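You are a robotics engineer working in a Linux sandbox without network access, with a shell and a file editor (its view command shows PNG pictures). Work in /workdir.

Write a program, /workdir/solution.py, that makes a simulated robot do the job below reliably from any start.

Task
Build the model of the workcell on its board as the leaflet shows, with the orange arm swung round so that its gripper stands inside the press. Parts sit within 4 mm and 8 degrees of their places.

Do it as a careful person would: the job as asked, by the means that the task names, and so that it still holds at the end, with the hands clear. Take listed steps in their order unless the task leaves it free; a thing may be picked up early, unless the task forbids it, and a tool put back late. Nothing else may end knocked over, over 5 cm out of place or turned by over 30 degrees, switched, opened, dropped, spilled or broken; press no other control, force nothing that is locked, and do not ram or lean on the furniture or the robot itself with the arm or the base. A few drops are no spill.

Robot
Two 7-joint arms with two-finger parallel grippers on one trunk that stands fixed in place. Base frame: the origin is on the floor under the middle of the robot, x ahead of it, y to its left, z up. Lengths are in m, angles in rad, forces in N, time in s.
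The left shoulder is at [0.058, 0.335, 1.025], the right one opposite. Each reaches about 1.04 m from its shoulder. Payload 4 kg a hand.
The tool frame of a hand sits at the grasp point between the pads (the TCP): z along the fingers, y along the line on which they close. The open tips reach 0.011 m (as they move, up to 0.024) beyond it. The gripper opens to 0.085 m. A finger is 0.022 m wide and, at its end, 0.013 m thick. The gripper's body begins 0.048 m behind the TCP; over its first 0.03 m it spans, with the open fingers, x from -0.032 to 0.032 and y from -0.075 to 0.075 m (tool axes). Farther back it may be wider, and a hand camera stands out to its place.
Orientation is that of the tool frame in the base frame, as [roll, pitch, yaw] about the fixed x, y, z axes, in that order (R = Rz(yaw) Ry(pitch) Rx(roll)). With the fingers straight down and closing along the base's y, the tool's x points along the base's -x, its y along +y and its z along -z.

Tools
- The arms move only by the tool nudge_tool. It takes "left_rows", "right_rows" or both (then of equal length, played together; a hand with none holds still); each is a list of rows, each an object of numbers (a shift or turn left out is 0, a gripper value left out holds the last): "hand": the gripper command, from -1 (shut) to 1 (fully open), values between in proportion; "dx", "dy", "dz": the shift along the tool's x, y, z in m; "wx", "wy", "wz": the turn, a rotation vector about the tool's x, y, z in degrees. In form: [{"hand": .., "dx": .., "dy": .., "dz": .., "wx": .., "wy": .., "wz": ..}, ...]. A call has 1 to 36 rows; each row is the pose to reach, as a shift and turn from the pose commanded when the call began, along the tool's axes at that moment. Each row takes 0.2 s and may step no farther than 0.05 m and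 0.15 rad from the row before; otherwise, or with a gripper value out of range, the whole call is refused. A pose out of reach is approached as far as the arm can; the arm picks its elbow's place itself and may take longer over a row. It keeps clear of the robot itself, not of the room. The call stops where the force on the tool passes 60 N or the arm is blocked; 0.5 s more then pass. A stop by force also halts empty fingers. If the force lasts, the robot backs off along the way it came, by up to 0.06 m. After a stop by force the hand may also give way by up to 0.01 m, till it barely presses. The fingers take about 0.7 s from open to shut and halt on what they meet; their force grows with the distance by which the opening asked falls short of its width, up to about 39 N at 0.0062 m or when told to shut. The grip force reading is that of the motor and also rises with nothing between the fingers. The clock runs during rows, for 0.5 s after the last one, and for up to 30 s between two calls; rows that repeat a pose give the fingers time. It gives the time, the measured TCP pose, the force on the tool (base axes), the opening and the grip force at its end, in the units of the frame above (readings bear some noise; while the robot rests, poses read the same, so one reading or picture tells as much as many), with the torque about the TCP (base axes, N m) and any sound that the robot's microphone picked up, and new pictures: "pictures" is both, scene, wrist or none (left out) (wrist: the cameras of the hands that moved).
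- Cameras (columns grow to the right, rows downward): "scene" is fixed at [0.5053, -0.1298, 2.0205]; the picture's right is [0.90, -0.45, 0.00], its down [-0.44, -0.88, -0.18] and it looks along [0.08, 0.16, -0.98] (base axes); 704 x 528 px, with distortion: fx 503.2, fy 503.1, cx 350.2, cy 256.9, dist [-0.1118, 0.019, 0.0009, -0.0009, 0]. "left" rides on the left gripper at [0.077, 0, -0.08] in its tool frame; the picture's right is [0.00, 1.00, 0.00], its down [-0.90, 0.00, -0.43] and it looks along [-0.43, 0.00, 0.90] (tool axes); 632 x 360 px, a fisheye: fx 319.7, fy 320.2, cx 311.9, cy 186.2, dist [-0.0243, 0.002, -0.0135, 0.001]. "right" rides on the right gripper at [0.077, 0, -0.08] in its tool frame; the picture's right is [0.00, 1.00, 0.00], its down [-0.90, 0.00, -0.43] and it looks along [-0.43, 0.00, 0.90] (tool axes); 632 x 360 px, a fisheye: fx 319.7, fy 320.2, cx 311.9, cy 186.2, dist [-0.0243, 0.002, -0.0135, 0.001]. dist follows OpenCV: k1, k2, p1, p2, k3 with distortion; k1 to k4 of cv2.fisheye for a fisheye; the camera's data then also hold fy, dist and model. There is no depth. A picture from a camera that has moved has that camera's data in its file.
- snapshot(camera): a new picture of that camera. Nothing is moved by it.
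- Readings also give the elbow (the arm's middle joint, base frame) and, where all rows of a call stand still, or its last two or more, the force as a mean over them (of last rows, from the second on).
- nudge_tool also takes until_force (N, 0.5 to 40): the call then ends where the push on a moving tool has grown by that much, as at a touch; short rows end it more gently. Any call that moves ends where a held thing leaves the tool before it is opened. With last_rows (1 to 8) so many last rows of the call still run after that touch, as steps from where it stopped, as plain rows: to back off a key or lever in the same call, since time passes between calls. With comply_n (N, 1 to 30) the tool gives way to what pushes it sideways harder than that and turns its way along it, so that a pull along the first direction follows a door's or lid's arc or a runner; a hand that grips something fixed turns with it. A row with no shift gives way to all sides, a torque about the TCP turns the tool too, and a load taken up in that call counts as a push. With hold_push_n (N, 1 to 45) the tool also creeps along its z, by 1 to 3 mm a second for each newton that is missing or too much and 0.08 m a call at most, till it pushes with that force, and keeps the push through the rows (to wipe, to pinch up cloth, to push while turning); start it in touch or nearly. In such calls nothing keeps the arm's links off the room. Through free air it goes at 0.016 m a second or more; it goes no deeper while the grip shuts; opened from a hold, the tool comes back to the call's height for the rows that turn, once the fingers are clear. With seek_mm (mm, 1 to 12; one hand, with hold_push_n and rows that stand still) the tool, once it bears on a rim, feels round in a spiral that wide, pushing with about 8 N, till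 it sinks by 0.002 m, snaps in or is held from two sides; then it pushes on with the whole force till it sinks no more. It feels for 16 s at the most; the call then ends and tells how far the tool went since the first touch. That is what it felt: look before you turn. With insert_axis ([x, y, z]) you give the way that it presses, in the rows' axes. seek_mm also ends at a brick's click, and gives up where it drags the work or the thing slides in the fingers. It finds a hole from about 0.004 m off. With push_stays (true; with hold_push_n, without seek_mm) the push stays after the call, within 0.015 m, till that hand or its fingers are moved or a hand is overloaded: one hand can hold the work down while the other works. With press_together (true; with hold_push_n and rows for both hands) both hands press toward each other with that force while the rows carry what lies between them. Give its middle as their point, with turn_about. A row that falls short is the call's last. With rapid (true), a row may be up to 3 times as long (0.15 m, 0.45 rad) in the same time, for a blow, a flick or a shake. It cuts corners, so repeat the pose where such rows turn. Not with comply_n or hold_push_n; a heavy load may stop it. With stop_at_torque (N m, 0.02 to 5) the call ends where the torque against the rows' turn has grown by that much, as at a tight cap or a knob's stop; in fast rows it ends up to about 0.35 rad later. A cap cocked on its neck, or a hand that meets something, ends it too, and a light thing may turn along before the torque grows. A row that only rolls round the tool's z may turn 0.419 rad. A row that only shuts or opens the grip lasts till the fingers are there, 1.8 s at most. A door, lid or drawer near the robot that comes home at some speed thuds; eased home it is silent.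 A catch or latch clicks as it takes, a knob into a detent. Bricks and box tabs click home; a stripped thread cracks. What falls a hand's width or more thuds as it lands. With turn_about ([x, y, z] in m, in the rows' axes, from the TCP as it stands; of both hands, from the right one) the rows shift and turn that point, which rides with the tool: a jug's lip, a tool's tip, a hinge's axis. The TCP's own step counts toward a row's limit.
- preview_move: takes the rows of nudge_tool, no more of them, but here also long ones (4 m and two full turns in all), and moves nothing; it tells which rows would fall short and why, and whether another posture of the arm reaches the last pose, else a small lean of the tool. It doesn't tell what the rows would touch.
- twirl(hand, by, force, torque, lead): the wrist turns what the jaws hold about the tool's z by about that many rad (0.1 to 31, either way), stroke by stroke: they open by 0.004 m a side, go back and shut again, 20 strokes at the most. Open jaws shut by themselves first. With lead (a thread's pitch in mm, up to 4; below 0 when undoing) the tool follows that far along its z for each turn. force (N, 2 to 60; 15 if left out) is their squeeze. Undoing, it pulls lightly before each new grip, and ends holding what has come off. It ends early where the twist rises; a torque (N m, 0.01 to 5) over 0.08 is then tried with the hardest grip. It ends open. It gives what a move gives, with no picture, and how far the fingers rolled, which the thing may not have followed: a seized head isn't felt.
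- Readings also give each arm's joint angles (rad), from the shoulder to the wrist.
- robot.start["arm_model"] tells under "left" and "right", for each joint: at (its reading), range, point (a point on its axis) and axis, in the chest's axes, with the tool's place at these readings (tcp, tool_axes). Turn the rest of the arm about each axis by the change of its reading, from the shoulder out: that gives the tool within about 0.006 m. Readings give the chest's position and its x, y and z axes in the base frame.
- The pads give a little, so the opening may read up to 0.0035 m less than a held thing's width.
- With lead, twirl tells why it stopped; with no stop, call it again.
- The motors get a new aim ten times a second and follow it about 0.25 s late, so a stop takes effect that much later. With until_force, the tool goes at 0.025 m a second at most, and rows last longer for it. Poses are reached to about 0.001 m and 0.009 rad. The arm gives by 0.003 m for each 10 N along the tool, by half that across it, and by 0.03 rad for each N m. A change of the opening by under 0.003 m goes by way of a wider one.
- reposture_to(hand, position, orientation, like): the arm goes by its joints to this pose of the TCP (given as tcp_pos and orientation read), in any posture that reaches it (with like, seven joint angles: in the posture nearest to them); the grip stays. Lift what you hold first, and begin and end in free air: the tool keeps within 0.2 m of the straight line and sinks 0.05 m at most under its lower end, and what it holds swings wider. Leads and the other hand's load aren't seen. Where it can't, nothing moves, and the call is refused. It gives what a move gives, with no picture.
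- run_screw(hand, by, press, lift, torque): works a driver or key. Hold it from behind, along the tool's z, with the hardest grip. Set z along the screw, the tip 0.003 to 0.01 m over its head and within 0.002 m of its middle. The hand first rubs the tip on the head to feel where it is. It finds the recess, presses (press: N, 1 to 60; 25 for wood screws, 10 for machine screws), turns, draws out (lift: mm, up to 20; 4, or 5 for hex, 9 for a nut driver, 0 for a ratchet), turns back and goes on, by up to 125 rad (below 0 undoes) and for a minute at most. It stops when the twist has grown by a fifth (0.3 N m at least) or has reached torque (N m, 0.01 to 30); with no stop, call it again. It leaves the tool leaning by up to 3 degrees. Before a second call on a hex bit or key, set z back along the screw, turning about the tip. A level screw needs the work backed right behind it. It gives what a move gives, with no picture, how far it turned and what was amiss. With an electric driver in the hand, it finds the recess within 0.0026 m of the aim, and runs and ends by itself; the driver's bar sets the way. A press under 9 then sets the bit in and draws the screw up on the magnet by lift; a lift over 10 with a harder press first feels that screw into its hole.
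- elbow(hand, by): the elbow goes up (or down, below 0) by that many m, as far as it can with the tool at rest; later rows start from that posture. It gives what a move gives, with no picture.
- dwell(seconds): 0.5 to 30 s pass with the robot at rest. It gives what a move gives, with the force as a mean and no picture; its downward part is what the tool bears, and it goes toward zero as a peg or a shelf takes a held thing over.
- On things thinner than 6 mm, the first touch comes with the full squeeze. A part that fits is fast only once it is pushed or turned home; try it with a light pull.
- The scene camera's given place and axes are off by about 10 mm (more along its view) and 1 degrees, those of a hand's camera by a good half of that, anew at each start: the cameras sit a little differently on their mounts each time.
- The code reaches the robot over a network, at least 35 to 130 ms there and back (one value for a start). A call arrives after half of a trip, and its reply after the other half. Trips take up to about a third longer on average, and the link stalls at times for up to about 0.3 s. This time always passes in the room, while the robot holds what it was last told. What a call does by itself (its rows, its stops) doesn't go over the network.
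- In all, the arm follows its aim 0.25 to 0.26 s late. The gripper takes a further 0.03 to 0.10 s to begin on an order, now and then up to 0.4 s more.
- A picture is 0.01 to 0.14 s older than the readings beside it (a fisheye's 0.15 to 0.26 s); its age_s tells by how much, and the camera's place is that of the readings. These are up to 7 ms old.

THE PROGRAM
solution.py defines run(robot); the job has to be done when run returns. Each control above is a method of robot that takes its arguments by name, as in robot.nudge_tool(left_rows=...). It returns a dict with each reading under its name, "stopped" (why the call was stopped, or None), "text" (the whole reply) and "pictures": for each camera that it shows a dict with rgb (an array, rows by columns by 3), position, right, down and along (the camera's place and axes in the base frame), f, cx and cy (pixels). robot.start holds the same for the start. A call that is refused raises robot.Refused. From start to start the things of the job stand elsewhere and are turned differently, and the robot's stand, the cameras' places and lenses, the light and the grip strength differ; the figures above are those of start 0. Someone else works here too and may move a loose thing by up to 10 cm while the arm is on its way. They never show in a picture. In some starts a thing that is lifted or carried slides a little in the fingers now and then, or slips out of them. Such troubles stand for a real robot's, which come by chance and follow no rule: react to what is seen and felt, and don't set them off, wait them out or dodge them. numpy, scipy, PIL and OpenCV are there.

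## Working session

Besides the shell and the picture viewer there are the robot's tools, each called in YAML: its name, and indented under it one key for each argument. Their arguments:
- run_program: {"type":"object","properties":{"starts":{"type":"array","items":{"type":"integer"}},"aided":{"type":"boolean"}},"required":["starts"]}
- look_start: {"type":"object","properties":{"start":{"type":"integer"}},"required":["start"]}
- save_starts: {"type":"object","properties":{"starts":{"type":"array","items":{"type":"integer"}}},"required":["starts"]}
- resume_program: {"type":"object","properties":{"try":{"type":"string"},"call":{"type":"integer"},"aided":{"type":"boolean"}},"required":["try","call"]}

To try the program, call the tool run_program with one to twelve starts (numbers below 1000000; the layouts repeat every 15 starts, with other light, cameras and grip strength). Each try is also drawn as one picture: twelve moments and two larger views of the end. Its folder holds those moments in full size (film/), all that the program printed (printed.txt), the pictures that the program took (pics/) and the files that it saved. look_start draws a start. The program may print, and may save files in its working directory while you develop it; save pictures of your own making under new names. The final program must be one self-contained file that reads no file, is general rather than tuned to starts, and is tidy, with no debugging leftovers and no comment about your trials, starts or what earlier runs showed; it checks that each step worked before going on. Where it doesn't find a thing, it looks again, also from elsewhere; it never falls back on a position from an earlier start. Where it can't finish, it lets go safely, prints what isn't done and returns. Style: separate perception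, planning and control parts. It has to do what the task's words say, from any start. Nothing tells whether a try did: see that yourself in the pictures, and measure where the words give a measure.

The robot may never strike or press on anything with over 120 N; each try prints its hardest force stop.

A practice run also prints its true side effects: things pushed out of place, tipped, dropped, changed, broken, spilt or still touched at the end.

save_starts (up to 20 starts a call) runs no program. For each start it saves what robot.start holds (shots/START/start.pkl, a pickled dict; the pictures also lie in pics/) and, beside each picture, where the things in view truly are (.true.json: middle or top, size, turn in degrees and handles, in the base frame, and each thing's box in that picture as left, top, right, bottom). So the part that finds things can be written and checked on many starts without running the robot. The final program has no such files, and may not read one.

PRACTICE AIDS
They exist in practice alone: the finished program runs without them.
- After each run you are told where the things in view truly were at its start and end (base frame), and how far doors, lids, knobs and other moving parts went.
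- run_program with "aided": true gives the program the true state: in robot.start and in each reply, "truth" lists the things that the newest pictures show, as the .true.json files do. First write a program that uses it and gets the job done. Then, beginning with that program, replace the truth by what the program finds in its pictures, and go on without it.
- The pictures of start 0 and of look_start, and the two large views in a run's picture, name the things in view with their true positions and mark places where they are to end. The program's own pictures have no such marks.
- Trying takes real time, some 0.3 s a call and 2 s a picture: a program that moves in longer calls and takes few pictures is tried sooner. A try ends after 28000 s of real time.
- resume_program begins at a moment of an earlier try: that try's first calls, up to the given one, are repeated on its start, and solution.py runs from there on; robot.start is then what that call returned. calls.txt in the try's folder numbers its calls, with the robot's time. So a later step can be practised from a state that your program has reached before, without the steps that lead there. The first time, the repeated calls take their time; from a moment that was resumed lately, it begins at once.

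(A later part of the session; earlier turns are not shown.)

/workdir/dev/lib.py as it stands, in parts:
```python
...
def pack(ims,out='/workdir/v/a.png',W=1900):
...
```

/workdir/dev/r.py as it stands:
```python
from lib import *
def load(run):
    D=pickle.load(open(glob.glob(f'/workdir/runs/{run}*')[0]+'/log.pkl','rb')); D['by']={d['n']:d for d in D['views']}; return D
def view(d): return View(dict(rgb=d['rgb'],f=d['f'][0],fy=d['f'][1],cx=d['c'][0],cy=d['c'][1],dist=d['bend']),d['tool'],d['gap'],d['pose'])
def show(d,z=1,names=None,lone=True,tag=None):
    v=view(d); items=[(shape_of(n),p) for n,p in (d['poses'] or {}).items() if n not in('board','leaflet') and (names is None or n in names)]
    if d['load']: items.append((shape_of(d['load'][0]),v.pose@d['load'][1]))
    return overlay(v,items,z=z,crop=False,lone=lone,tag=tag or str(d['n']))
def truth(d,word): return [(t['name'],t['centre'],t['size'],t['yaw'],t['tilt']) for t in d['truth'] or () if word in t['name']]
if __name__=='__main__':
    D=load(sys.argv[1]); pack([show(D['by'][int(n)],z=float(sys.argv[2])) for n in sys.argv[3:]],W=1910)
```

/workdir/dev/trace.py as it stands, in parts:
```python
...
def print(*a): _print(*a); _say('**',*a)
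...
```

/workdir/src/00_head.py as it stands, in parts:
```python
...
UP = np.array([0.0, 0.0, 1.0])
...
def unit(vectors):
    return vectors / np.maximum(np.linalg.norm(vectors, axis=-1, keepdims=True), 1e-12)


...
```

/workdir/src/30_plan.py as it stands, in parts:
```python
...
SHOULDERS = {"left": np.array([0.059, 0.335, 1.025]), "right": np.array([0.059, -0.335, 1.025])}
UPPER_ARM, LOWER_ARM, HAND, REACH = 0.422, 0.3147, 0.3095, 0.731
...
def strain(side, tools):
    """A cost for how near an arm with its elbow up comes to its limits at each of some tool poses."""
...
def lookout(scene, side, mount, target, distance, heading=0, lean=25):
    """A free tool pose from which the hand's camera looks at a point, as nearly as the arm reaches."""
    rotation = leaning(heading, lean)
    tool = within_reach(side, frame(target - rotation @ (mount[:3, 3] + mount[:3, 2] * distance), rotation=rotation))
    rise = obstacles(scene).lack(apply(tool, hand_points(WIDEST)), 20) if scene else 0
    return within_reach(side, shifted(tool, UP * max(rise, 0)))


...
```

run_program:
  starts: [2,9,11,12,14,19]
  aided: true

```text
start 2: the simulator could not run this start; take another

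start 9: the program did not end by itself; ended at 66 s after 42 calls; force stops 0; side effects: none; picture: runs/012_start9/film.png
truly, at the start (base frame, m): model press middle [0.769, 0.399, 0.8], turned -75.0 degrees; model press crown middle [0.623, 0.487, 0.75], turned -86.0 degrees; model cabinet middle [0.624, 0.416, 0.76], turned -80.0 degrees; model vat middle [0.715, 0.528, 0.789], turned -93.0 degrees; model conveyor middle [0.644, -0.332, 0.767], turned -116.0 degrees; model fence middle [0.883, 0.276, 0.79], turned -93.0 degrees; model fence middle [0.969, -0.145, 0.79], turned -117.0 degrees; model pedestal middle [0.602, -0.154, 0.761], turned -85.0 degrees; orange model arm middle [0.565, -0.233, 0.777], turned -75.0 degrees; orange model forearm middle [0.677, -0.175, 0.748], turned -88.0 degrees; model gripper middle [0.754, -0.208, 0.746], turned -91.0 degrees; layout board middle [0.685, 0.11, 0.747], turned -90.0 degrees
truly, at the end (base frame, m): model press middle [0.769, 0.399, 0.8], turned -75.0 degrees; model press crown middle [0.623, 0.487, 0.75], turned -86.0 degrees; model cabinet middle [0.624, 0.416, 0.76], turned -80.0 degrees; model vat middle [0.715, 0.528, 0.789], turned -93.0 degrees; model conveyor middle [0.644, -0.332, 0.767], turned -116.0 degrees; model fence middle [0.883, 0.276, 0.79], turned -93.0 degrees; model fence middle [0.969, -0.145, 0.79], turned -117.0 degrees; model pedestal middle [0.602, -0.154, 0.761], turned -85.0 degrees; orange model arm middle [0.565, -0.233, 0.777], turned -75.0 degrees; orange model forearm middle [0.677, -0.175, 0.748], turned -88.0 degrees; model gripper middle [0.754, -0.208, 0.746], turned -91.0 degrees; layout board middle [0.685, 0.11, 0.747], turned -90.0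 degrees; model leaflet middle [1.03, 0.147, 0.873], turned -91.0 degrees

start 11: the program ran to its end; ended at 493 s after 246 calls; force stops 0; side effects: none; picture: runs/012_start11/film.png
truly, at the start (base frame, m): model press middle [0.762, 0.389, 0.8], turned -122.0 degrees; model press crown middle [0.627, 0.494, 0.75], turned -104.0 degrees; model cabinet middle [0.647, 0.417, 0.76], turned -94.0 degrees; model vat middle [0.725, 0.483, 0.789], turned -104.0 degrees; model conveyor middle [0.754, -0.342, 0.767], turned -116.0 degrees; model fence middle [0.871, 0.37, 0.79], turned -76.0 degrees; model fence middle [0.837, -0.21, 0.79], turned -91.0 degrees; model pedestal middle [0.569, -0.162, 0.761], turned -88.0 degrees; orange model arm middle [0.63, -0.232, 0.777], turned -100.0 degrees; orange model forearm middle [0.684, -0.175, 0.748], turned -95.0 degrees; model gripper middle [0.765, -0.221, 0.746], turned -63.0 degrees
truly, at the end (base frame, m): model press middle [0.64, 0.238, 0.806], turned -89.0 degrees; model press crown middle [0.627, 0.494, 0.75], turned -104.0 degrees; model cabinet middle [0.647, 0.417, 0.76], turned -94.0 degrees; model vat middle [0.746, 0.237, 0.795], turned -90.0 degrees; model conveyor middle [0.684, -0.049, 0.773], turned -90.0 degrees; model fence middle [0.779, 0.144, 0.796], turned -90.0 degrees; model fence middle [0.78, 0.04, 0.796], turned -90.0 degrees; model pedestal middle [0.64, 0.074, 0.767], turned -90.0 degrees; orange model arm middle [0.63, -0.232, 0.777], turned -100.0 degrees; orange model forearm middle [0.684, -0.175, 0.748], turned -95.0 degrees; model gripper middle [0.765, -0.221, 0.746], turned -63.0 degrees; layout board middle [0.685, 0.11, 0.747], turned -90.0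 degrees
pedestal: the arm fell short
pedestal: the arm fell short
arm: the arm fell short
arm: the arm fell short
arm: the arm fell short
arm: the arm fell short
arm: the arm fell short
arm: the arm fell short
arm: the arm fell short
arm: the arm fell short
arm: the arm fell short
arm: the arm fell short
arm: the arm fell short
arm: the arm fell short
Stopped: the arm could not be fitted
Not fitted: arm, forearm, gripper, crown, cabinet
cpu 152

start 12: the program ran to its end; ended at 704 s after 357 calls; force stops 0; side effects: none; picture: runs/012_start12/film.png
truly, at the start (base frame, m): model press middle [0.725, 0.401, 0.8], turned -68.0 degrees; model press crown middle [0.611, 0.516, 0.75], turned -115.0 degrees; model cabinet middle [0.593, 0.405, 0.76], turned -124.0 degrees; model vat middle [0.727, 0.545, 0.789], turned -83.0 degrees; model conveyor middle [0.631, -0.332, 0.767], turned -94.0 degrees; model fence middle [0.84, 0.286, 0.79], turned -87.0 degrees; model fence middle [0.855, -0.16, 0.79], turned -63.0 degrees; model pedestal middle [0.591, -0.163, 0.761], turned -95.0 degrees; orange model arm middle [0.597, -0.237, 0.777], turned -101.0 degrees; orange model forearm middle [0.683, -0.173, 0.748], turned -113.0 degrees; model gripper middle [0.776, -0.218, 0.746], turned -67.0 degrees; layout board middle [0.685, 0.11, 0.747], turned -90.0 degrees
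truly, at the end (base frame, m): model press middle [0.639, 0.236, 0.806], turned -90.0 degrees; model press crown middle [0.639, 0.236, 0.868], turned -90.0 degrees; model cabinet middle [0.64, 0.236, 0.891], turned -90.0 degrees; model vat middle [0.746, 0.237, 0.795], turned -91.0 degrees; model conveyor middle [0.685, -0.049, 0.773], turned -90.0 degrees; model fence middle [0.779, 0.145, 0.796], turned -90.0 degrees; model fence middle [0.78, 0.039, 0.796], turned -90.0 degrees; model pedestal middle [0.639, 0.074, 0.767], turned -89.0 degrees; orange model arm middle [0.639, 0.077, 0.806], turned -90.0 degrees; orange model forearm middle [0.639, 0.129, 0.832], turned -90.0 degrees; model gripper middle [0.639, 0.217, 0.828], turned -90.0 degrees; layout board middle [0.684, 0.109, 0.747], turned -90.0 degrees; model leaflet middle [0.989, 0.197, 0.873], turned -97.0 degrees
pedestal: it is out of place
arm: it is out of place
~~~^^^^^^^^^^^^^
  File "solution.py", line 1648, in run
    builder.build()
    ~~~~~~~~~~~~~^^
  File "solution.py", line 1623, in build
    self.inspect()
    ~~~~~~~~~~~~^^
  File "solution.py", line 1429, in inspect
    if not scene.check(name, views):
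           ~~~~~~~~~~~^^^^^^^^^^^^^
  File "solution.py", line 1699, in _check
    r=_ck(s,n,views); _say('check',n,r,len(views),*((_d(s.nearest_goal(n,s.poses[n]),s.poses[n]),_err(n,s.poses[n])) if n in s.poses else ())); return r
  File "solution.py", line 823, in check
    seat = self.nearest_goal(name, self.poses.pop(name, self.poses["board"]))
  File "solution.py", line 746, in nearest_goal
    return like(name, self.goal(name), pose)
                      ~~~~~~~~~^^^^^^
  File "solution.py", line 739, in goal
    goal = self.poses[joint.base] @ frame(np.array(joint.place) * MM)
           ~~~~~~~~~~^^^^^^^^^^^^
KeyError: 'arm'

cpu 215

start 14: the program ran to its end; ended at 680 s after 375 calls; force stops 0; side effects: none; picture: runs/012_start14/film.png
truly, at the start (base frame, m): model press middle [0.735, 0.375, 0.8], turned -64.0 degrees; model press crown middle [0.627, 0.522, 0.75], turned -85.0 degrees; model cabinet middle [0.569, 0.351, 0.76], turned -80.0 degrees; model vat middle [0.761, 0.488, 0.789], turned -102.0 degrees; model conveyor middle [0.662, -0.352, 0.767], turned -79.0 degrees; model fence middle [0.901, 0.372, 0.79], turned -124.0 degrees; model fence middle [0.815, -0.154, 0.79], turned -93.0 degrees; model pedestal middle [0.593, -0.146, 0.761], turned -91.0 degrees; orange model arm middle [0.596, -0.251, 0.777], turned -66.0 degrees; orange model forearm middle [0.709, -0.224, 0.748], turned -95.0 degrees; model gripper middle [0.764, -0.204, 0.746], turned -88.0 degrees; layout board middle [0.685, 0.11, 0.747], turned -90.0 degrees
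truly, at the end (base frame, m): model press middle [0.64, 0.237, 0.806], turned -90.0 degrees; model press crown middle [0.64, 0.237, 0.868], turned -90.0 degrees; model cabinet middle [0.641, 0.238, 0.891], turned -90.0 degrees; model vat middle [0.747, 0.237, 0.795], turned -90.0 degrees; model conveyor middle [0.684, -0.049, 0.773], turned -90.0 degrees; model fence middle [0.779, 0.144, 0.796], turned -90.0 degrees; model fence middle [0.779, 0.039, 0.796], turned -90.0 degrees; model pedestal middle [0.639, 0.074, 0.767], turned -89.0 degrees; orange model arm middle [0.639, 0.077, 0.806], turned -90.0 degrees; orange model forearm middle [0.64, 0.13, 0.832], turned -90.0 degrees; model gripper middle [0.64, 0.218, 0.828], turned -90.0 degrees; layout board middle [0.684, 0.109, 0.747], turned -90.0 degrees; model leaflet middle [1.022, 0.031, 0.873], turned -83.0 degrees
pedestal: it is out of place
arm: it is out of place
~~~^^^^^^^^^^^^^
  File "solution.py", line 1648, in run
    builder.build()
    ~~~~~~~~~~~~~^^
  File "solution.py", line 1623, in build
    self.inspect()
    ~~~~~~~~~~~~^^
  File "solution.py", line 1429, in inspect
    if not scene.check(name, views):
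           ~~~~~~~~~~~^^^^^^^^^^^^^
  File "solution.py", line 1699, in _check
    r=_ck(s,n,views); _say('check',n,r,len(views),*((_d(s.nearest_goal(n,s.poses[n]),s.poses[n]),_err(n,s.poses[n])) if n in s.poses else ())); return r
  File "solution.py", line 823, in check
    seat = self.nearest_goal(name, self.poses.pop(name, self.poses["board"]))
  File "solution.py", line 746, in nearest_goal
    return like(name, self.goal(name), pose)
                      ~~~~~~~~~^^^^^^
  File "solution.py", line 739, in goal
    goal = self.poses[joint.base] @ frame(np.array(joint.place) * MM)
           ~~~~~~~~~~^^^^^^^^^^^^
KeyError: 'arm'

cpu 164

start 19: the program did not end by itself; ended at 63 s after 42 calls; force stops 0; side effects: none; picture: runs/012_start19/film.png
truly, at the start (base frame, m): model press middle [0.695, 0.365, 0.8], turned -102.0 degrees; model press crown middle [0.704, 0.452, 0.75], turned -100.0 degrees; model cabinet middle [0.609, 0.404, 0.76], turned -87.0 degrees; model vat middle [0.705, 0.54, 0.789], turned -100.0 degrees; model conveyor middle [0.776, -0.33, 0.767], turned -70.0 degrees; model fence middle [0.844, 0.449, 0.79], turned -120.0 degrees; model fence middle [0.837, -0.171, 0.79], turned -88.0 degrees; model pedestal middle [0.558, -0.146, 0.761], turned -97.0 degrees; orange model arm middle [0.583, -0.223, 0.777], turned -76.0 degrees; orange model forearm middle [0.687, -0.171, 0.748], turned -82.0 degrees; model gripper middle [0.751, -0.207, 0.746], turned -93.0 degrees; layout board middle [0.685, 0.11, 0.747], turned -90.0 degrees
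truly, at the end (base frame, m): model press middle [0.695, 0.365, 0.8], turned -102.0 degrees; model press crown middle [0.704, 0.452, 0.75], turned -100.0 degrees; model cabinet middle [0.609, 0.404, 0.76], turned -87.0 degrees; model vat middle [0.705, 0.54, 0.789], turned -100.0 degrees; model conveyor middle [0.776, -0.33, 0.767], turned -70.0 degrees; model fence middle [0.844, 0.449, 0.79], turned -120.0 degrees; model fence middle [0.837, -0.171, 0.79], turned -88.0 degrees; model pedestal middle [0.558, -0.146, 0.761], turned -97.0 degrees; orange model arm middle [0.583, -0.223, 0.777], turned -76.0 degrees; orange model forearm middle [0.687, -0.171, 0.748], turned -82.0 degrees; model gripper middle [0.751, -0.207, 0.746], turned -93.0 degrees; layout board middle [0.685, 0.11, 0.747], turned -90.0 degrees; model leaflet middle [1.044, 0.005, 0.873], turned -95.0 degrees
```

```bash
cd /workdir; free -m; cat /sys/fs/cgroup/memory.max /sys/fs/cgroup/memory.events 2>/dev/null; ls runs/012_start9; cat runs/012_start9/printed.txt; tail -3 runs/012_start9/calls.txt | cut -c1-200; echo ---; grep -n -B12 -A6 "fell short" runs/012_start11/trace.txt | cut -c1-260 | head -60
```

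```text
               total        used        free      shared  buff/cache   available
Mem:            3987         383        3462          13         383        3603
Swap:              0           0           0
calls.txt
film
film.png
pics
printed.txt
solution.py
trace.txt
40 64.7 s nudge_tool
41 65.8 s dwell
42 65.9 s snapshot
---
705-[176 358.1] check left fence True 1 [ 0.57 -0.14 -0.37  0.06 -0.3   0.61] ERR [ 1.45  0.35 -1.66] tilt 0.3/0
706-[176 358.1] PLAN pedestal left c0.0 w44 s[ 0.   0.  16.5] tw0 lean5 h-89>-90 r695>629 final True
707-[181 369.9]   fit refit _take pedestal 0.68/208 [-0.9   2.05  0.41 -0.02  0.03  0.03]
708-[182 373.4]   call {'until_force': 7} [ 568.5 -158.1  773.7] F [0.0, 0.7, -1.0] M [0.0, 0.04, -0.03] gap 0.0661 
709-[185 377.5] load pedestal 0.68 gap 43.9 [-0.37  1.    0.28  0.01  0.02  0.01] in tool [ 0.93  1.02 34.53]
710-[189 394.9]   call {} [652.1  49.3 852.3] F [0.1, -0.1, -3.5] M [0.0, -0.01, 0.01] gap 0.0439 left hand out of reach, approached as far as the arm can: row 19 (row 19: joint 5, 7 at its end (1 is at the shoulder); short by 0.004 m and 0.105 rad)
711-[190 396.7]   call {} [652.2  49.2 852.2] F [0.5, 0.1, -2.7] M [0.01, 0.02, 0.04] gap 0.0439 left hand out of reach, approached as far as the arm can: row 1 (row 1: joint 5, 7 at its end (1 is at the shoulder); short by 0.002 m and 0.087 rad)
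712-[191 397.8]   call {} [652.1  49.2 852.1] F [0.4, 0.0, -3.6] M [-0.03, 0.03, -0.02] gap 0.0439 left hand out of reach, approached as far as the arm can: row 1 (row 1: joint 5, 7 at its end (1 is at the shoulder); short by 0.001 m and 0.087 rad)
713-[192 398.8]   call {} [652.1  49.3 852.1] F [0.3, -0.1, -3.7] M [0.01, 0.0, -0.02] gap 0.0439 left hand out of reach, approached as far as the arm can: row 1 (row 1: joint 5, 7 at its end (1 is at the shoulder); short by 0.003 m and 0.07 rad)
714-[193 399.8]   call {} [652.   46.7 853. ] F [0.5, -0.4, -3.7] M [-0.02, 0.01, 0.02] gap 0.0439 left hand out of reach, approached as far as the arm can: row 1 (row 1: joint 5, 7 at its end (1 is at the shoulder); short by 0.014 m and 0.087 rad)
715-[194 400.8]   call {} [650.9  46.7 853.2] F [-0.3, -0.1, -3.6] M [-0.01, 0.04, 0.03] gap 0.0439 left hand out of reach, approached as far as the arm can: row 1 (row 1: joint 5, 7 at its end (1 is at the shoulder); short by 0.014 m and 0.087 rad)
716-[195 401.8]   call {} [650.9  46.8 853.2] F [-0.7, -0.4, -3.3] M [-0.02, -0.01, 0.0] gap 0.0439 left hand out of reach, approached as far as the arm can: row 1 (row 1: joint 5, 7 at its end (1 is at the shoulder); short by 0.013 m and 0.07 rad)
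717:[195 401.8] ** pedestal: the arm fell short
718-[196 406.3]   call {'until_force': 3} [650.1  46.  787.6] F [0.9, 0.1, -2.3] M [0.02, 0.0, 0.0] gap 0.0439 stopped in row 18 (left hand): the force on the tool changed by as much as was asked; the commanded pose now lies on the row's line, as far along as 
719:[198 409.1] ** pedestal: the arm fell short
720-[198 409.1] PLAN pedestal left c0.8 w44 s[ 0.   0.  16.5] tw0 lean0 h71>-0 r664>640 final True
721-[201 413.9]   fit refit _take pedestal 0.74/214 [ 1.61 -0.38  0.41  0.    0.01  0.02]
722-[202 417.1]   call {'until_force': 7} [656.1  43.8 787.8] F [0.1, 0.1, -0.1] M [-0.02, 0.0, 0.0] gap 0.0656 
723-[205 421.7] load pedestal 0.69 gap 44.0 [ 1.23 -0.75  0.18 -0.    0.03  0.37] in tool [-1.96  1.08 35.72]
724-[210 431.2]  measure [ 1.01  0.92 20.14 -0.04 -0.23 -0.04] ERR [-0.93  0.47 -1.7 ] tilt 0.2/0
725-[213 435.2]  measure [ 1.03 -0.35 10.73 -0.04 -0.15 -0.04] ERR [-0.88  0.21 -2.1 ] tilt 0.2/0
726-[213 435.2]  seated tool [640.77  73.75 779.57]
727-[214 438.4]   call {'until_force': 5} [640.7  73.5 787.5] F [-0.5, -0.3, -3.6] M [-0.03, -0.01, 0.07] gap 0.044 stopped in row 6 (left hand): the force on the tool changed by as much as was asked; the commanded pose now lies on the row's line, as far along
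728-[215 456.0]   call {'hold_push_n': 8, 'seek_mm': 4} [639.7  75.2 781.9] F [11.1, 8.4, 3.3] M [0.07, -0.22, -0.39] gap 0.044 the left tool went since the first touch: [-0.0015, -0.0008, 0.0004]
729-[219 461.3] check pedestal True 1 [-0.84  0.17 -0.11  0.03  0.    0.39] ERR [-0.7   0.7  -0.94] tilt 0.0/0
730-[219 461.3] PLAN arm right c0.2 w18 s[-11.   0.  50.] tw0 lean10 h81>90 r573>694 final True
731-[221 466.3]   call {} [515.9 267.1 972.5] F [0.4, 0.4, -0.4] M [-0.01, 0.0, -0.01] gap 0.0567 left hand out of reach, approached as far as the arm can: row 7 (row 7: joint 5, 7 at its end (1 is at the shoulder); short by 0.011 m and 0.017 rad)
732-[222 467.3]   call {} [512.1 271.  976.7] F [-0.4, -0.2, -0.2] M [-0.01, -0.03, -0.02] gap 0.0567 left hand out of reach, approached as far as the arm can: row 1 (row 1: joint 5, 7 at its end (1 is at the shoulder); short by 0.012 m and 0.017 rad)
733:[222 467.3] ** arm: the arm fell short
734-[222 467.3] PLAN arm right c0.2 w18 s[-11.   0.  50.] tw0 lean10 h81>90 r573>694 final True
735-[223 468.3]   call {} [508.3 276.6 982.9] F [-0.3, 0.5, 0.8] M [0.0, 0.01, -0.02] gap 0.0567 left hand out of reach, approached as far as the arm can: row 1 (row 1: joint 5, 7 at its end (1 is at the shoulder); short by 0.032 m and 0.017 rad)
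736-[224 469.4]   call {} [506.5 277.6 984.7] F [0.0, -0.2, 0.2] M [0.02, 0.01, 0.02] gap 0.0567 left hand out of reach, approached as far as the arm can: row 1 (row 1: joint 5, 7 at its end (1 is at the shoulder); short by 0.018 m and 0.0 rad)
737:[224 469.4] ** arm: the arm fell short
738-[224 469.4] PLAN arm right c0.2 w18 s[-11.   0.  50.] tw0 lean10 h81>90 r573>694 final True
739-[225 470.4]   call {} [506.5 278.7 985. ] F [0.9, 1.1, -0.4] M [0.01, -0.02, 0.01] gap 0.0567 left hand out of reach, approached as far as the arm can: row 1 (row 1: joint 5, 7 at its end (1 is at the shoulder); short by 0.036 m and 0.0 rad)
740-[226 471.4]   call {} [506.  279.3 985.8] F [-0.1, -0.1, 0.5] M [0.01, 0.01, -0.02] gap 0.0567 left hand out of reach, approached as far as the arm can: row 1 (row 1: joint 5, 7 at its end (1 is at the shoulder); short by 0.018 m and 0.0 rad)
741:[226 471.4] ** arm: the arm fell short
742-[226 471.4] PLAN arm right c0.2 w18 s[-11.   0.  50.] tw0 lean10 h81>90 r573>694 final True
743-[227 472.4]   call {} [504.8 279.5 987.4] F [0.4, 0.2, 0.2] M [-0.01, 0.0, -0.01] gap 0.0567 left hand out of reach, approached as far as the arm can: row 1 (row 1: joint 5, 7 at its end (1 is at the shoulder); short by 0.036 m and 0.0 rad)
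744-[228 473.5]   call {} [504.6 280.8 988.3] F [-0.4, 0.2, 0.6] M [-0.02, -0.05, -0.04] gap 0.0567 left hand out of reach, approached as far as the arm can: row 1 (row 1: joint 5, 7 at its end (1 is at the shoulder); short by 0.016 m and 0.0 rad)
745:[228 473.5] ** arm: the arm fell short
746-[228 473.5] PLAN arm right c0.2 w18 s[-11.   0.  50.] tw0 lean10 h81>90 r573>694 final True
747-[229 474.6]   call {} [503.  280.5 988.1] F [0.9, 0.4, -0.3] M [-0.04, -0.01, 0.0] gap 0.0567 left hand out of reach, approached as far as the arm can: row 1 (row 1: joint 5, 7 at its end (1 is at the shoulder); short by 0.035 m and 0.017 rad)
748-[230 475.6]   call {} [501.6 282.1 989.6] F [0.3, 0.1, -0.5] M [0.0, -0.03, 0.0] gap 0.0567 left hand out of reach, approached as far as the arm can: row 1 (row 1: joint 5, 7 at its end (1 is at the shoulder); short by 0.018 m and 0.0 rad)
749:[230 475.6] ** arm: the arm fell short
750-[230 475.6] PLAN arm right c0.2 w18 s[-11.   0.  50.] tw0 lean10 h81>90 r573>694 final True
751-[231 476.6]   call {} [502.2 281.9 990.5] F [-0.3, -0.1, 0.0] M [0.02, 0.02, 0.0] gap 0.0567 left hand out of reach, approached as far as the arm can: row 1 (row 1: joint 5, 7 at its end (1 is at the shoulder); short by 0.036 m and 0.017 rad)
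752-[232 477.6]   call {} [500.5 281.8 991.7] F [-0.1, 0.2, -0.6] M [-0.01, -0.02, 0.0] gap 0.0567 left hand out of reach, approached as far as the arm can: row 1 (row 1: joint 5, 7 at its end (1 is at the shoulder); short by 0.02 m and 0.0 rad)
753:[232 477.6] ** arm: the arm fell short
754-[232 477.6] PLAN arm right c0.2 w18 s[-11.   0.  50.] tw0 lean10 h81>90 r573>694 final True
755-[233 478.8]   call {} [500.9 283.7 992.2] F [-0.3, 0.4, -0.7] M [0.02, 0.0, 0.04] gap 0.0567 left hand out of reach, approached as far as the arm can: row 1 (row 1: joint 5, 7 at its end (1 is at the shoulder); short by 0.035 m and 0.017 rad)
756-[234 479.8]   call {} [499.6 285.  993.6] F [-0.2, -0.1, 0.1] M [0.02, 0.03, 0.01] gap 0.0567 left hand out of reach, approached as far as the arm can: row 1 (row 1: joint 5, 7 at its end (1 is at the shoulder); short by 0.019 m and 0.0 rad)
757:[234 479.8] ** arm: the arm fell short
758-[234 479.8] PLAN arm right c0.2 w18 s[-11.   0.  50.] tw0 lean10 h81>90 r573>694 final True
759-[235 480.8]   call {} [498.7 284.1 994.2] F [-0.4, 0.7, -0.4] M [-0.01, -0.03, 0.01] gap 0.0567 left hand out of reach, approached as far as the arm can: row 1 (row 1: joint 5, 7 at its end (1 is at the shoulder); short by 0.035 m and 0.017 rad)
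760-[236 482.8]   call {} [497.7 286.  995.1] F [0.0, -0.7, -0.2] M [0.01, -0.01, -0.02] gap 0.0567 left hand out of reach, approached as far as the arm can: row 1 (row 1: joint 5, 7 at its end (1 is at the shoulder); short by 0.019 m and 0.0 rad)
761:[236 482.8] ** arm: the arm fell short
762-[236 482.8] PLAN arm right c0.2 w18 s[-11.   0.  50.] tw0 lean10 h81>90 r573>694 final True
763-[237 483.9]   call {} [498.4 286.5 994.6] F [0.5, 0.0, 0.7] M [-0.02, -0.03, 0.02] gap 0.0567 left hand out of reach, approached as far as the arm can: row 1 (row 1: joint 5, 7 at its end (1 is at the shoulder); short by 0.033 m and 0.017 rad)
764-[238 484.9]   call {} [496.5 286.6 997.3] F [-0.2, 0.2, 0.0] M [0.0, 0.0, -0.03] gap 0.0567 left hand out of reach, approached as far as the arm can: row 1 (row 1: joint 5, 7 at its end (1 is at the shoulder); short by 0.018 m and 0.0 rad)
```

```bash
cd /workdir && grep -v "follow_from_aside" runs/012_start11/trace.txt | awk -F'[][]' '$2+0>=105 && $2+0<=186' | cut -c1-230; sed -n 150,153p runs/012_start11/calls.txt | cut -c1-200; ls runs/012_start11/pics | head -3; grep -c follow_from_aside runs/012_start11/trace.txt
```

```text
[107 207.7]  measure [ 1.   -0.64 12.35 -0.29  0.05 -0.13] ERR [ 0.19  0.14 -1.73] tilt 0.3/1
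[107 207.7]  seated tool [744.6  237.64 825.15]
[108 210.5]   call {'until_force': 5} [743.  237.7 824.5] F [0.7, 2.3, 2.6] M [0.14, -0.1, -0.07] gap 0.0499 
[112 215.1] check vat True 1 [-0.43 -0.52  0.24  0.02 -0.2   0.22] ERR [ 0.54  0.   -0.84] tilt 0.2/0
[112 215.1] PLAN right fence right c3.9 w4 s[15.  0. 88.] tw-20 lean50 h69>90 r699>730 final True
[118 229.3]   fit refit _take fence 0.96/81 [0.16 1.42 0.08 0.02 0.01 0.13]
[119 232.8]   call {'until_force': 7} [ 832.4 -235.   833.7] F [1.2, -0.6, -0.6] M [-0.02, 0.0, 0.0] gap 0.0463 
[122 236.7] load right fence 0.92 gap 4.2 [-0.54  0.34 -0.07  0.09  0.17 -0.04] in tool [-55.36   0.33  81.45]
[130 251.6]  measure [ 0.08  1.21 24.76  0.08 -0.33  0.02] ERR [ 0.94 -0.33 -0.53] tilt 0.3/0
[135 263.3]  measure [ 0.2  -1.44 11.89  0.02 -0.8   0.07] ERR [ 0.64  0.09 -0.4 ] tilt 0.8/0
[140 273.5]  measure [-0.54  0.96 11.08 -0.2   0.11  0.1 ] ERR [ 0.68 -0.32 -0.2 ] tilt 0.2/1
[140 273.5]  seated tool [780.2   15.24 838.72]
[141 281.6]   call {'until_force': 5} [780.4  11.9 838.9] F [0.5, -0.5, 4.3] M [0.02, -0.02, -0.02] gap 0.0042 
[145 286.9] check right fence True 1 [ 1.52 -0.29 -0.15  0.03 -0.37 -0.37] ERR [ 1.34 -0.78 -1.44] tilt 0.4/0
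[145 286.9] PLAN left fence left c3.1 w4 s[ 0.  0. 88.] tw30 lean35 h-46>-90 r708>725 final True
[149 298.6]   fit refit _take fence 0.97/198 [-0.82 -0.66  0.22  0.04 -0.17  0.18]
[150 302.1]   call {'until_force': 7} [862.3 375.  839.1] F [0.3, 0.5, -0.3] M [0.01, -0.01, 0.02] gap 0.0562 
[153 305.0] load left fence 0.97 gap 4.4 [-2.52 -0.2  -0.01  0.04 -0.08 -0.55] in tool [-50.53   0.6   86.21]
[161 321.2]  measure [ 1.58 -1.48 23.17  0.03 -0.32  0.24] ERR [ 0.45  0.02 -1.11] tilt 0.3/0
[166 333.1]  measure [-2.2   1.03 11.    0.19 -0.17  0.43] ERR [ 0.8   0.4  -1.28] tilt 0.3/0
[171 344.4]  measure [ 1.16 -0.3  11.17  0.19 -0.26 -0.01] ERR [ 1.07  0.07 -1.11] tilt 0.3/0
[171 344.4]  seated tool [778.54 152.2  844.03]
[172 353.0]   call {'until_force': 5} [780.3 151.3 843.9] F [-0.7, 1.4, 3.9] M [-0.09, 0.04, 0.0] gap 0.0044 
[176 358.1] check left fence True 1 [ 0.57 -0.14 -0.37  0.06 -0.3   0.61] ERR [ 1.45  0.35 -1.66] tilt 0.3/0
[176 358.1] PLAN pedestal left c0.0 w44 s[ 0.   0.  16.5] tw0 lean5 h-89>-90 r695>629 final True
[181 369.9]   fit refit _take pedestal 0.68/208 [-0.9   2.05  0.41 -0.02  0.03  0.03]
[182 373.4]   call {'until_force': 7} [ 568.5 -158.1  773.7] F [0.0, 0.7, -1.0] M [0.0, 0.04, -0.03] gap 0.0661 
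[185 377.5] load pedestal 0.68 gap 43.9 [-0.37  1.    0.28  0.01  0.02  0.01] in tool [ 0.93  1.02 34.53]
150 302.1 s nudge_tool
151 303.7 s nudge_tool
152 305.0 s dwell
153 305.3 s snapshot
000_left.json
000_left.png
000_right.json
654
```

View /workdir/runs/012_start11/film.png

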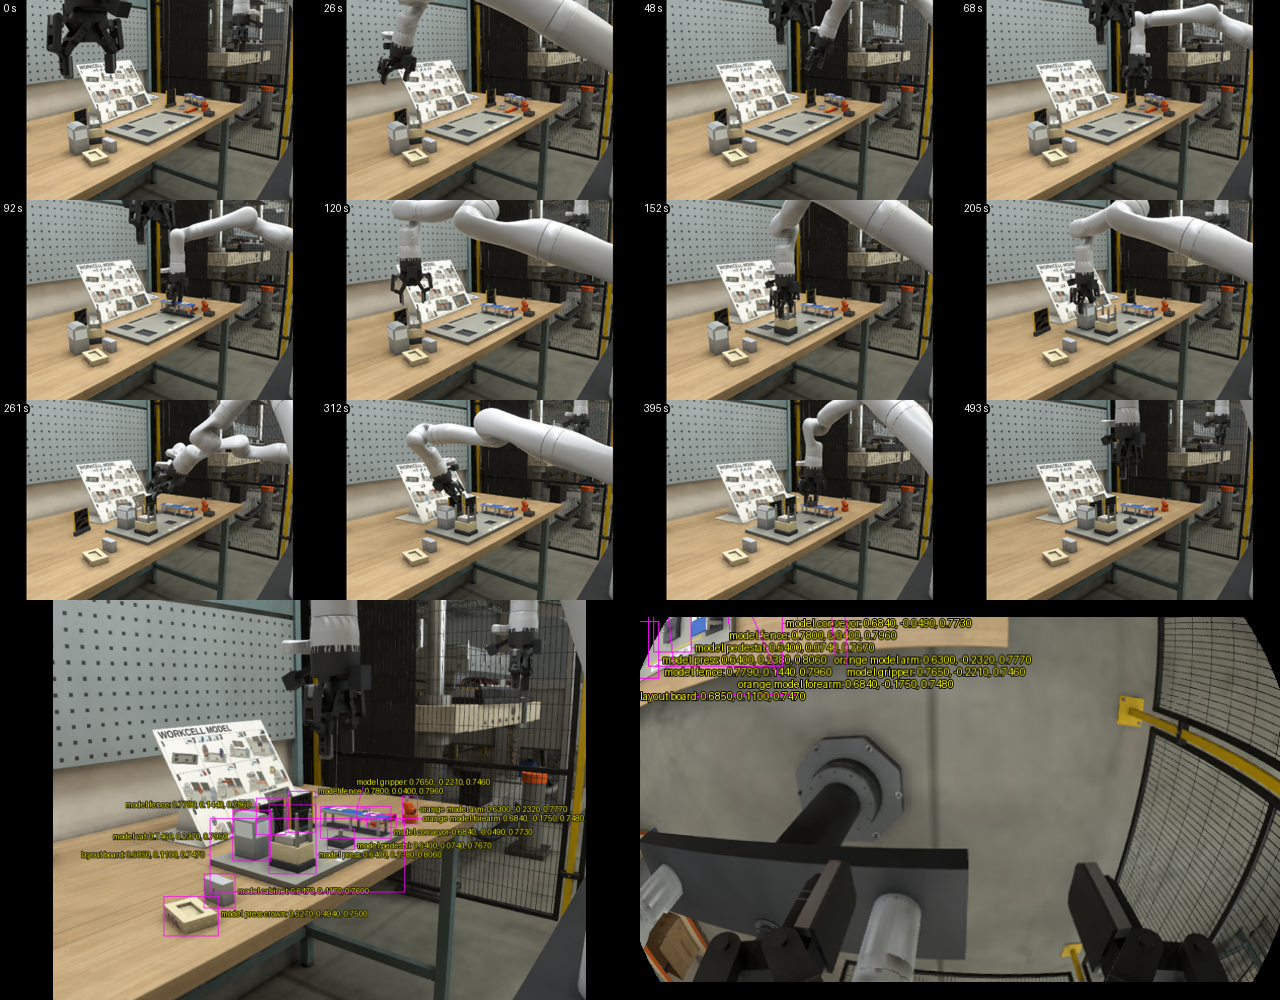

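```bash
cd /workdir && grep -E "check|SLID|\*\*|PLAN|fit steady" runs/012_start12/trace.txt | cut -c1-170 | head -60; echo; grep -E "check|SLID|\*\*|fit steady" runs/012_start14/trace.txt | tail -16| cut -c1-170; cd dev; python - <<'E'
from r import *
D=load('012_start12'); pack([show(d,z=1) for d in D['views'][-6:]],W=1910)
E
```

```text
[ 42  68.9] PLAN conveyor right c0.0 w42 s[ 0.  0. 44.] tw0 lean0 h-4>0 r578>694 final True
[ 67 113.8] check conveyor True 1 [-0.64 -0.27  0.19 -0.03 -0.06 -0.29] ERR [-0.57 -0.37 -1.47] tilt 0.1/0
[ 67 113.8] PLAN press left c0.3 w43 s[ 0.   0.  63.5] tw0 lean0 h22>0 r677>599 final True
[ 89 158.8] check press True 1 [-0.67 -0.44 -0.08  0.06  0.04 -0.08] ERR [-0.92  0.33 -0.89] tilt 0.1/0
[ 89 158.8] PLAN vat left c0.1 w50 s[ 0.  0. 72.] tw0 lean5 h6>0 r680>676 final True
[111 213.3] check vat True 1 [-0.23 -0.2  -0.02  0.    0.03 -1.05] ERR [ 0.5   0.77 -1.33] tilt 0.0/0
[111 213.3] PLAN right fence left c3.4 w4 s[-15.   0.  88.] tw10 lean50 h-53>-90 r701>722 final True
[139 290.0] check right fence True 1 [ 1.2   0.08 -0.13  0.04 -0.3  -0.03] ERR [ 0.91  1.07 -1.64] tilt 0.3/0
[139 290.0] PLAN left fence left c2.8 w4 s[-15.   0.  88.] tw30 lean30 h-57>-90 r705>726 final True
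[172 361.8] check left fence True 1 [ 0.28  0.38 -0.16  0.09 -0.25  0.19] ERR [ 0.9   0.31 -1.67] tilt 0.3/0
[172 361.8] PLAN pedestal right c0.3 w44 s[ 0.   0.  16.5] tw0 lean0 h84>90 r562>714 final True
[196 404.7] check pedestal True 1 [-0.01 -0.37  0.35  0.05  0.03  0.55] ERR [ 0.94  0.44 -0.7 ] tilt 0.1/0
[196 404.7] PLAN arm right c0.2 w18 s[-11.   0.  50.] tw0 lean10 h81>90 r540>695 final True
[221 444.8] check arm True 1 [ 0.03  0.22  0.47 -0.13 -0.13  0.43] ERR [ 0.78  1.01 -1.02] tilt 0.1/0
[221 444.8] PLAN forearm right c0.7 w19 s[0. 0. 9.] tw0 lean10 h67>90 r592>700 final True
[243 478.8] check forearm True 1 [-0.17  1.3   0.56 -2.84 -0.   -0.31] ERR [ 0.24  1.53 -1.83] tilt 2.9/3
[243 478.8] PLAN gripper right c7.0 w18 s[0. 0. 8.] tw0 lean15 h-66>-90 r717>661 final False
[256 529.4]   fit steady _measure board 0.00/0 [0. 0. 0. 0. 0. 0.]
[259 532.4]   fit steady _measure board 0.00/0 [0. 0. 0. 0. 0. 0.]
[262 535.3]   fit steady _measure board 0.00/0 [0. 0. 0. 0. 0. 0.]
[265 538.3]   fit steady _measure board 0.00/0 [0. 0. 0. 0. 0. 0.]
[268 542.1]   fit steady _measure board 0.00/0 [0. 0. 0. 0. 0. 0.]
[271 547.3] PLAN gripper right c2.1 w18 s[0. 0. 8.] tw0 lean20 h90>90 r628>728 final True
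[292 582.0] check gripper True 1 [ 1.54  0.3  -1.27 -3.12  0.1  -0.22] ERR [ 1.18  1.1  -2.22] tilt 6.0/5
[292 582.0] PLAN crown left c0.5 w54 s[ 0.  0. 11.] tw0 lean-0 h-25>-0 r583>611 final True
[313 617.9] check crown True 1 [ 0.63  0.44  0.33 -0.03  0.06 -0.35] ERR [ 0.76  0.72 -1.25] tilt 0.1/0
[313 617.9] PLAN cabinet left c0.6 w24 s[ 0.  0. 26.] tw0 lean-0 h-34>-0 r542>620 final True
[335 666.3] check cabinet True 1 [ 0.31 -1.09  0.13  0.06 -0.    0.39] ERR [-0.17  0.51 -1.52] tilt 0.1/0
[357 702.5] check conveyor True 6 [-0.03 -0.56  0.59  0.18  0.11 -0.37] ERR [ 0.12  0.25 -1.07] tilt 0.2/0
[357 702.5] check press True 6 [ 0.4   0.38  0.1   0.01 -0.03  0.29] ERR [ 1.08  2.19 -0.71] tilt 0.0/0
[357 702.5] check vat True 6 [-0.29 -0.42  0.03 -0.01  0.03 -0.8 ] ERR [ 0.44  0.55 -1.27] tilt 0.0/0
[357 702.5] check right fence True 6 [ 0.62  0.04  0.72  0.02 -0.44 -1.07] ERR [ 0.22  1.05 -0.79] tilt 0.4/0
[357 702.5] check left fence True 6 [ 0.67  0.42  0.5   0.06 -0.42 -0.7 ] ERR [ 1.14  0.39 -1.01] tilt 0.4/0
[357 702.5] check pedestal False 6 [-0.73  0.22  5.48 -1.16  8.47 -2.08] ERR [3.34 1.42 4.19] tilt 8.5/0
[357 702.5] ** pedestal: it is out of place
[357 702.5] check arm False 6
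[357 702.5] ** arm: it is out of place
[357 702.5] ** ~~~^^^^^^^^^^^^^
    if not scene.check(name, views):
  File "solution.py", line 1699, in _check
    r=_ck(s,n,views); _say('check',n,r,len(views),*((_d(s.nearest_goal(n,s.poses[n]),s.poses[n]),_err(n,s.poses[n])) if n in s.poses else ())); return r
  File "solution.py", line 823, in check

[332 615.7] check crown True 1 [-0.02  0.17  0.2  -0.02  0.05  0.02] ERR [0.27 0.69 0.34] tilt 0.1/0
[353 644.9] check cabinet True 1 [ 0.04  0.39 -0.01 -0.02  0.01  0.47] ERR [-0.25  0.32 -0.24] tilt 0.2/0
[375 679.5] check conveyor True 6 [ 0.44 -0.09  0.26  0.03  0.1  -0.24] ERR [1.54 0.9  0.09] tilt 0.1/0
[375 679.5] check press True 6 [ 0.51 -0.12  0.05  0.02 -0.02  0.01] ERR [0.51 0.85 0.73] tilt 0.0/0
[375 679.5] check vat True 6 [ 0.25  0.16 -0.17  0.    0.01  0.07] ERR [0.29 1.17 0.01] tilt 0.0/0
[375 679.5] check right fence True 6 [ 0.61  0.47  0.54  0.02 -0.54 -0.54] ERR [1.18 1.46 0.52] tilt 0.5/0
[375 679.5] check left fence True 6 [ 0.28  0.23  0.38 -0.05 -0.44 -0.15] ERR [0.93 1.28 0.36] tilt 0.4/0
[375 679.5] check pedestal False 6 [-1.23 -0.29  5.08 -1.24 10.27 -1.41] ERR [3.6  1.12 5.16] tilt 10.3/0
[375 679.5] ** pedestal: it is out of place
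[375 679.5] check arm False 6
[375 679.5] ** arm: it is out of place
[375 679.5] ** ~~~^^^^^^^^^^^^^
    if not scene.check(name, views):
  File "solution.py", line 1699, in _check
    r=_ck(s,n,views); _say('check',n,r,len(views),*((_d(s.nearest_goal(n,s.poses[n]),s.poses[n]),_err(n,s.poses[n])) if n in s.poses else ())); return r
  File "solution.py", line 823, in check
```

View /workdir/v/a.png

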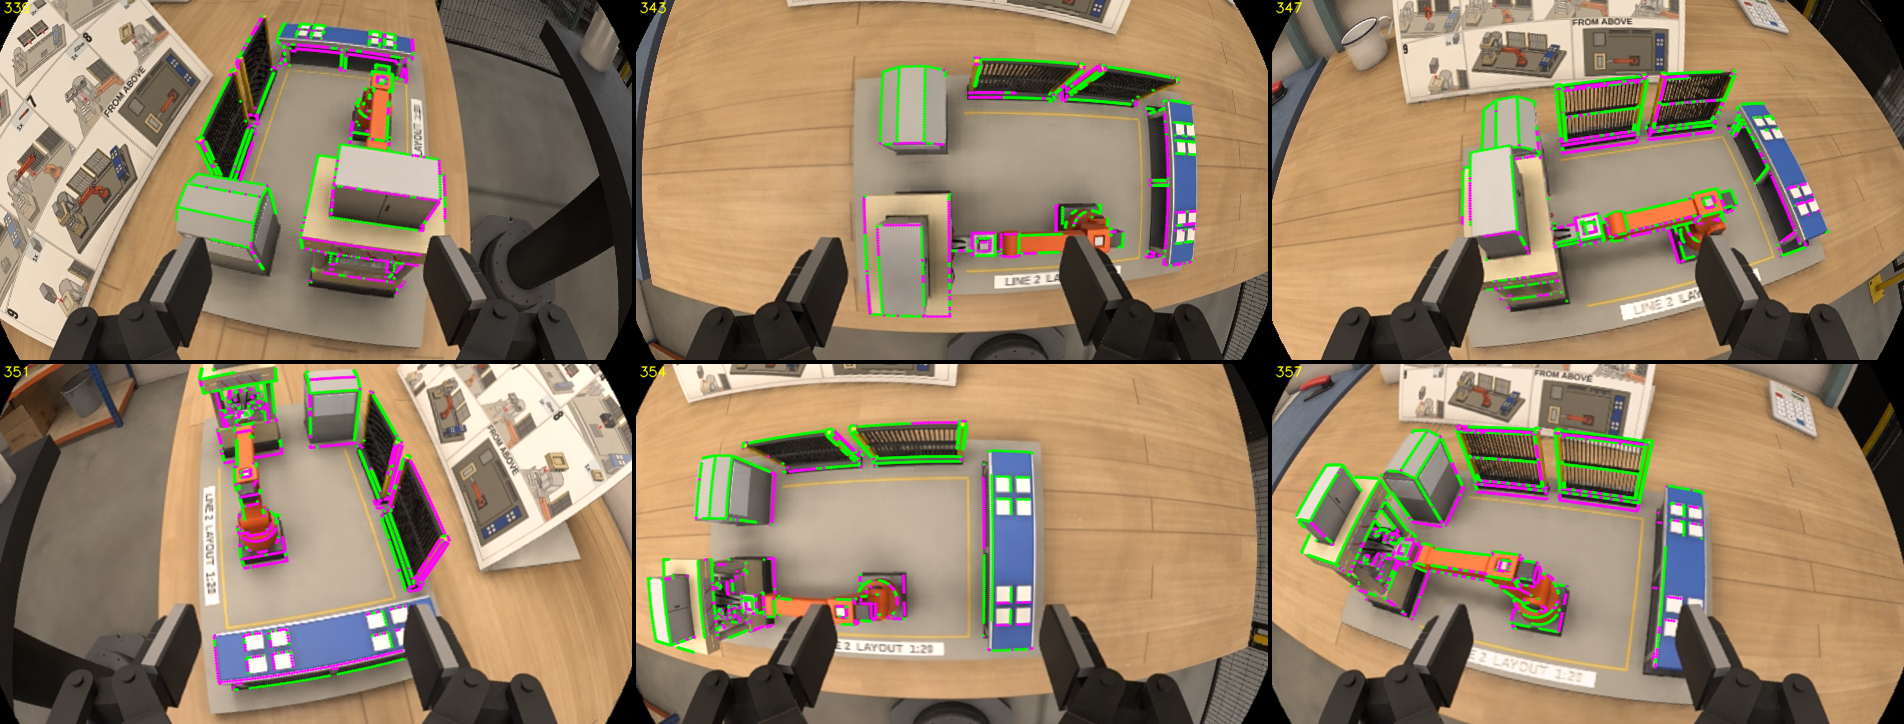

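```bash
cd /workdir && for r in 012_start11 012_start12 012_start14; do grep "follow_from_aside" runs/$r/trace.txt | awk '{k=$1 $2} k!=l{print; l=k}' | cut -c1-120; done; cd dev; python - <<'E'
from r import *
D=load('012_start12'); M=D['mounts']
def flex(side,T):
    reach=T[:3,3]-HAND*T[:3,2]-SHOULDERS[side]; L=np.linalg.norm(reach); al=unit(reach); ac=unit(np.cross(UP,al)); b=np.arccos(min(1,(L**2+LOWER_ARM**2-UPPER_ARM**2)/(2*L*LOWER_ARM)))
    lo=al*np.cos(b)+np.cross(ac,al)*np.sin(b); h=unit(np.cross(lo,T[:3,2])); return f"L{L:.2f} flex{np.degrees(np.arccos(lo@T[:3,2])):.0f} j5 {np.degrees(np.arccos(h@ac)):.0f} s{float(strain(side,T)):.1f}"
for h,l in((20,55),(20,35),(35,45),(50,45),(50,55),(35,35),(0,25),(0,40)):
    print(h,l,[flex(s,lookout(None,s,M[s],np.array([.78,y,.78]),.3,-sg*h,l)) for s,sg,y in(('left',1,.04),('left',1,.145),('right',-1,.04),('right',-1,.145))])
for y,h,l in((.08,80,55),(.1,0,25),(.07,10,55),(.07,35,45),(.07,20,40),(0,0,45)):
    print(y,h,l,[flex(s,lookout(None,s,M[s],np.array([.685,.11+sg*y,.8]),.27,-sg*h,l)) for s,sg in(('left',1),('right',-1))])
for x,y in((.55,-.2),(.55,.4),(.7,-.3)):
  print(x,y,[flex(s,lookout(None,s,M[s],np.array([x,y,.74]),.32,0,l)) for s in ['left' if y>0 else 'right'] for l in(25,35,45)])
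E
```

```text
[130 251.6]   fit follow_from_aside _measure fence 0.78/620 [ 0.23 -0.94  1.29  0.09 -0.17  0.19]
[135 263.3]   fit follow_from_aside _measure fence 0.77/571 [ 0.26 -0.    0.67 -0.   -0.51  0.1 ]
[140 273.5]   fit follow_from_aside _measure fence 0.73/620 [ 0.15 -0.04 -0.48  0.07 -0.17  0.02]
[161 321.2]   fit follow_from_aside _measure fence 0.72/624 [-0.01 -0.2   1.44  0.16 -0.05  0.24]
[166 333.1]   fit follow_from_aside _measure fence 0.64/620 [-0.1   0.76 -0.06  0.16 -0.01  0.14]
[171 344.4]   fit follow_from_aside _measure fence 0.70/621 [-0.1   0.01  0.34 -0.17 -0.04  0.13]
[128 245.1]   fit follow_from_aside _measure fence 0.71/570 [ 0.43  0.7   1.32  0.11 -0.14 -0.41]
[133 256.8]   fit follow_from_aside _measure fence 0.79/622 [ 0.3  -0.14  0.48 -0.22 -0.34 -0.02]
[157 324.3]   fit follow_from_aside _measure fence 0.71/553 [ 0.37  0.45  0.72  0.2   0.1  -0.4 ]
[162 336.9]   fit follow_from_aside _measure fence 0.77/561 [ 0.06 -0.28 -0.71 -0.31 -0.13  0.04]
[167 348.5]   fit follow_from_aside _measure fence 0.74/557 [ 0.12 -0.    0.55 -0.05 -0.11  0.04]
[132 243.3]   fit follow_from_aside _measure fence 0.73/625 [ 0.41  0.28  0.83 -0.06 -0.11 -0.33]
[137 255.2]   fit follow_from_aside _measure fence 0.70/623 [ 0.27  0.24 -0.2   0.16 -0.18 -0.15]
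[142 265.4]   fit follow_from_aside _measure fence 0.82/624 [ 0.15 -0.1   0.27 -0.19 -0.15 -0.05]
[147 271.1]   fit follow_from_aside _measure fence 0.78/624 [ 0.18  0.24  0.15  0.08 -0.22 -0.03]
[199 365.5]   fit follow_from_aside _measure fence 0.77/625 [ 0.32  0.26  2.85  0.18  0.09 -0.39]
[204 378.7]   fit follow_from_aside _measure fence 0.75/624 [ 0.09  0.25 -0.28 -0.04 -0.09 -0.09]
20 55 ['L0.41 flex23 j5 170 sinf', 'L0.38 flex27 j5 162 sinf', 'L0.45 flex21 j5 146 sinf', 'L0.52 flex21 j5 112 sinf']
20 35 ['L0.57 flex29 j5 4 s0.6', 'L0.54 flex26 j5 10 s0.7', 'L0.61 flex33 j5 12 s0.5', 'L0.66 flex44 j5 16 s0.5']
35 45 ['L0.50 flex16 j5 66 s1.5', 'L0.49 flex24 j5 71 s1.1', 'L0.52 flex11 j5 49 sinf', 'L0.57 flex13 j5 5 s1.8']
50 45 ['L0.54 flex34 j5 60 s0.8', 'L0.54 flex42 j5 60 s0.8', 'L0.55 flex29 j5 58 s0.9', 'L0.59 flex24 j5 46 s1.0']
50 55 ['L0.48 flex38 j5 93 s1.7', 'L0.49 flex46 j5 83 s1.5', 'L0.49 flex32 j5 101 s2.0', 'L0.52 flex23 j5 106 s2.4']
35 35 ['L0.58 flex32 j5 19 s0.5', 'L0.56 flex34 j5 30 s0.5', 'L0.60 flex33 j5 11 s0.5', 'L0.65 flex39 j5 1 s0.5']
0 25 ['L0.68 flex61 j5 13 s0.3', 'L0.64 flex52 j5 10 s0.3', 'L0.71 flex70 j5 15 s0.4', 'L0.73 flex81 j5 16 s1.3']
0 40 ['L0.56 flex32 j5 42 s0.7', 'L0.51 flex22 j5 43 s1.0', 'L0.61 flex40 j5 41 s0.7', 'L0.68 flex54 j5 36 s0.7']
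0.08 80 55 ['L0.60 flex79 j5 55 s1.3', 'L0.56 flex61 j5 67 s1.3']
0.1 0 25 ['L0.53 flex38 j5 11 s0.3', 'L0.62 flex53 j5 19 s0.3']
0.07 10 55 ['L0.30 flex37 j5 167 sinf', 'L0.42 flex35 j5 114 sinf']
0.07 35 45 ['L0.40 flex25 j5 89 s1.3', 'L0.45 flex5 j5 116 sinf']
0.07 20 40 ['L0.41 flex8 j5 59 sinf', 'L0.49 flex16 j5 44 s1.3']
0 0 45 ['L0.42 flex24 j5 87 s1.2', 'L0.57 flex43 j5 58 s0.8']
0.55 -0.2 ['L0.41 flex28 j5 20 s0.3', 'L0.33 flex18 j5 66 s1.1', 'L0.25 flex30 j5 118 sinf']
0.55 0.4 ['L0.40 flex26 j5 10 s0.4', 'L0.31 flex9 j5 59 sinf', 'L0.22 flex26 j5 146 sinf']
0.7 -0.3 ['L0.52 flex34 j5 4 s0.3', 'L0.43 flex12 j5 16 sinf', 'L0.35 flex15 j5 160 sinf']
```

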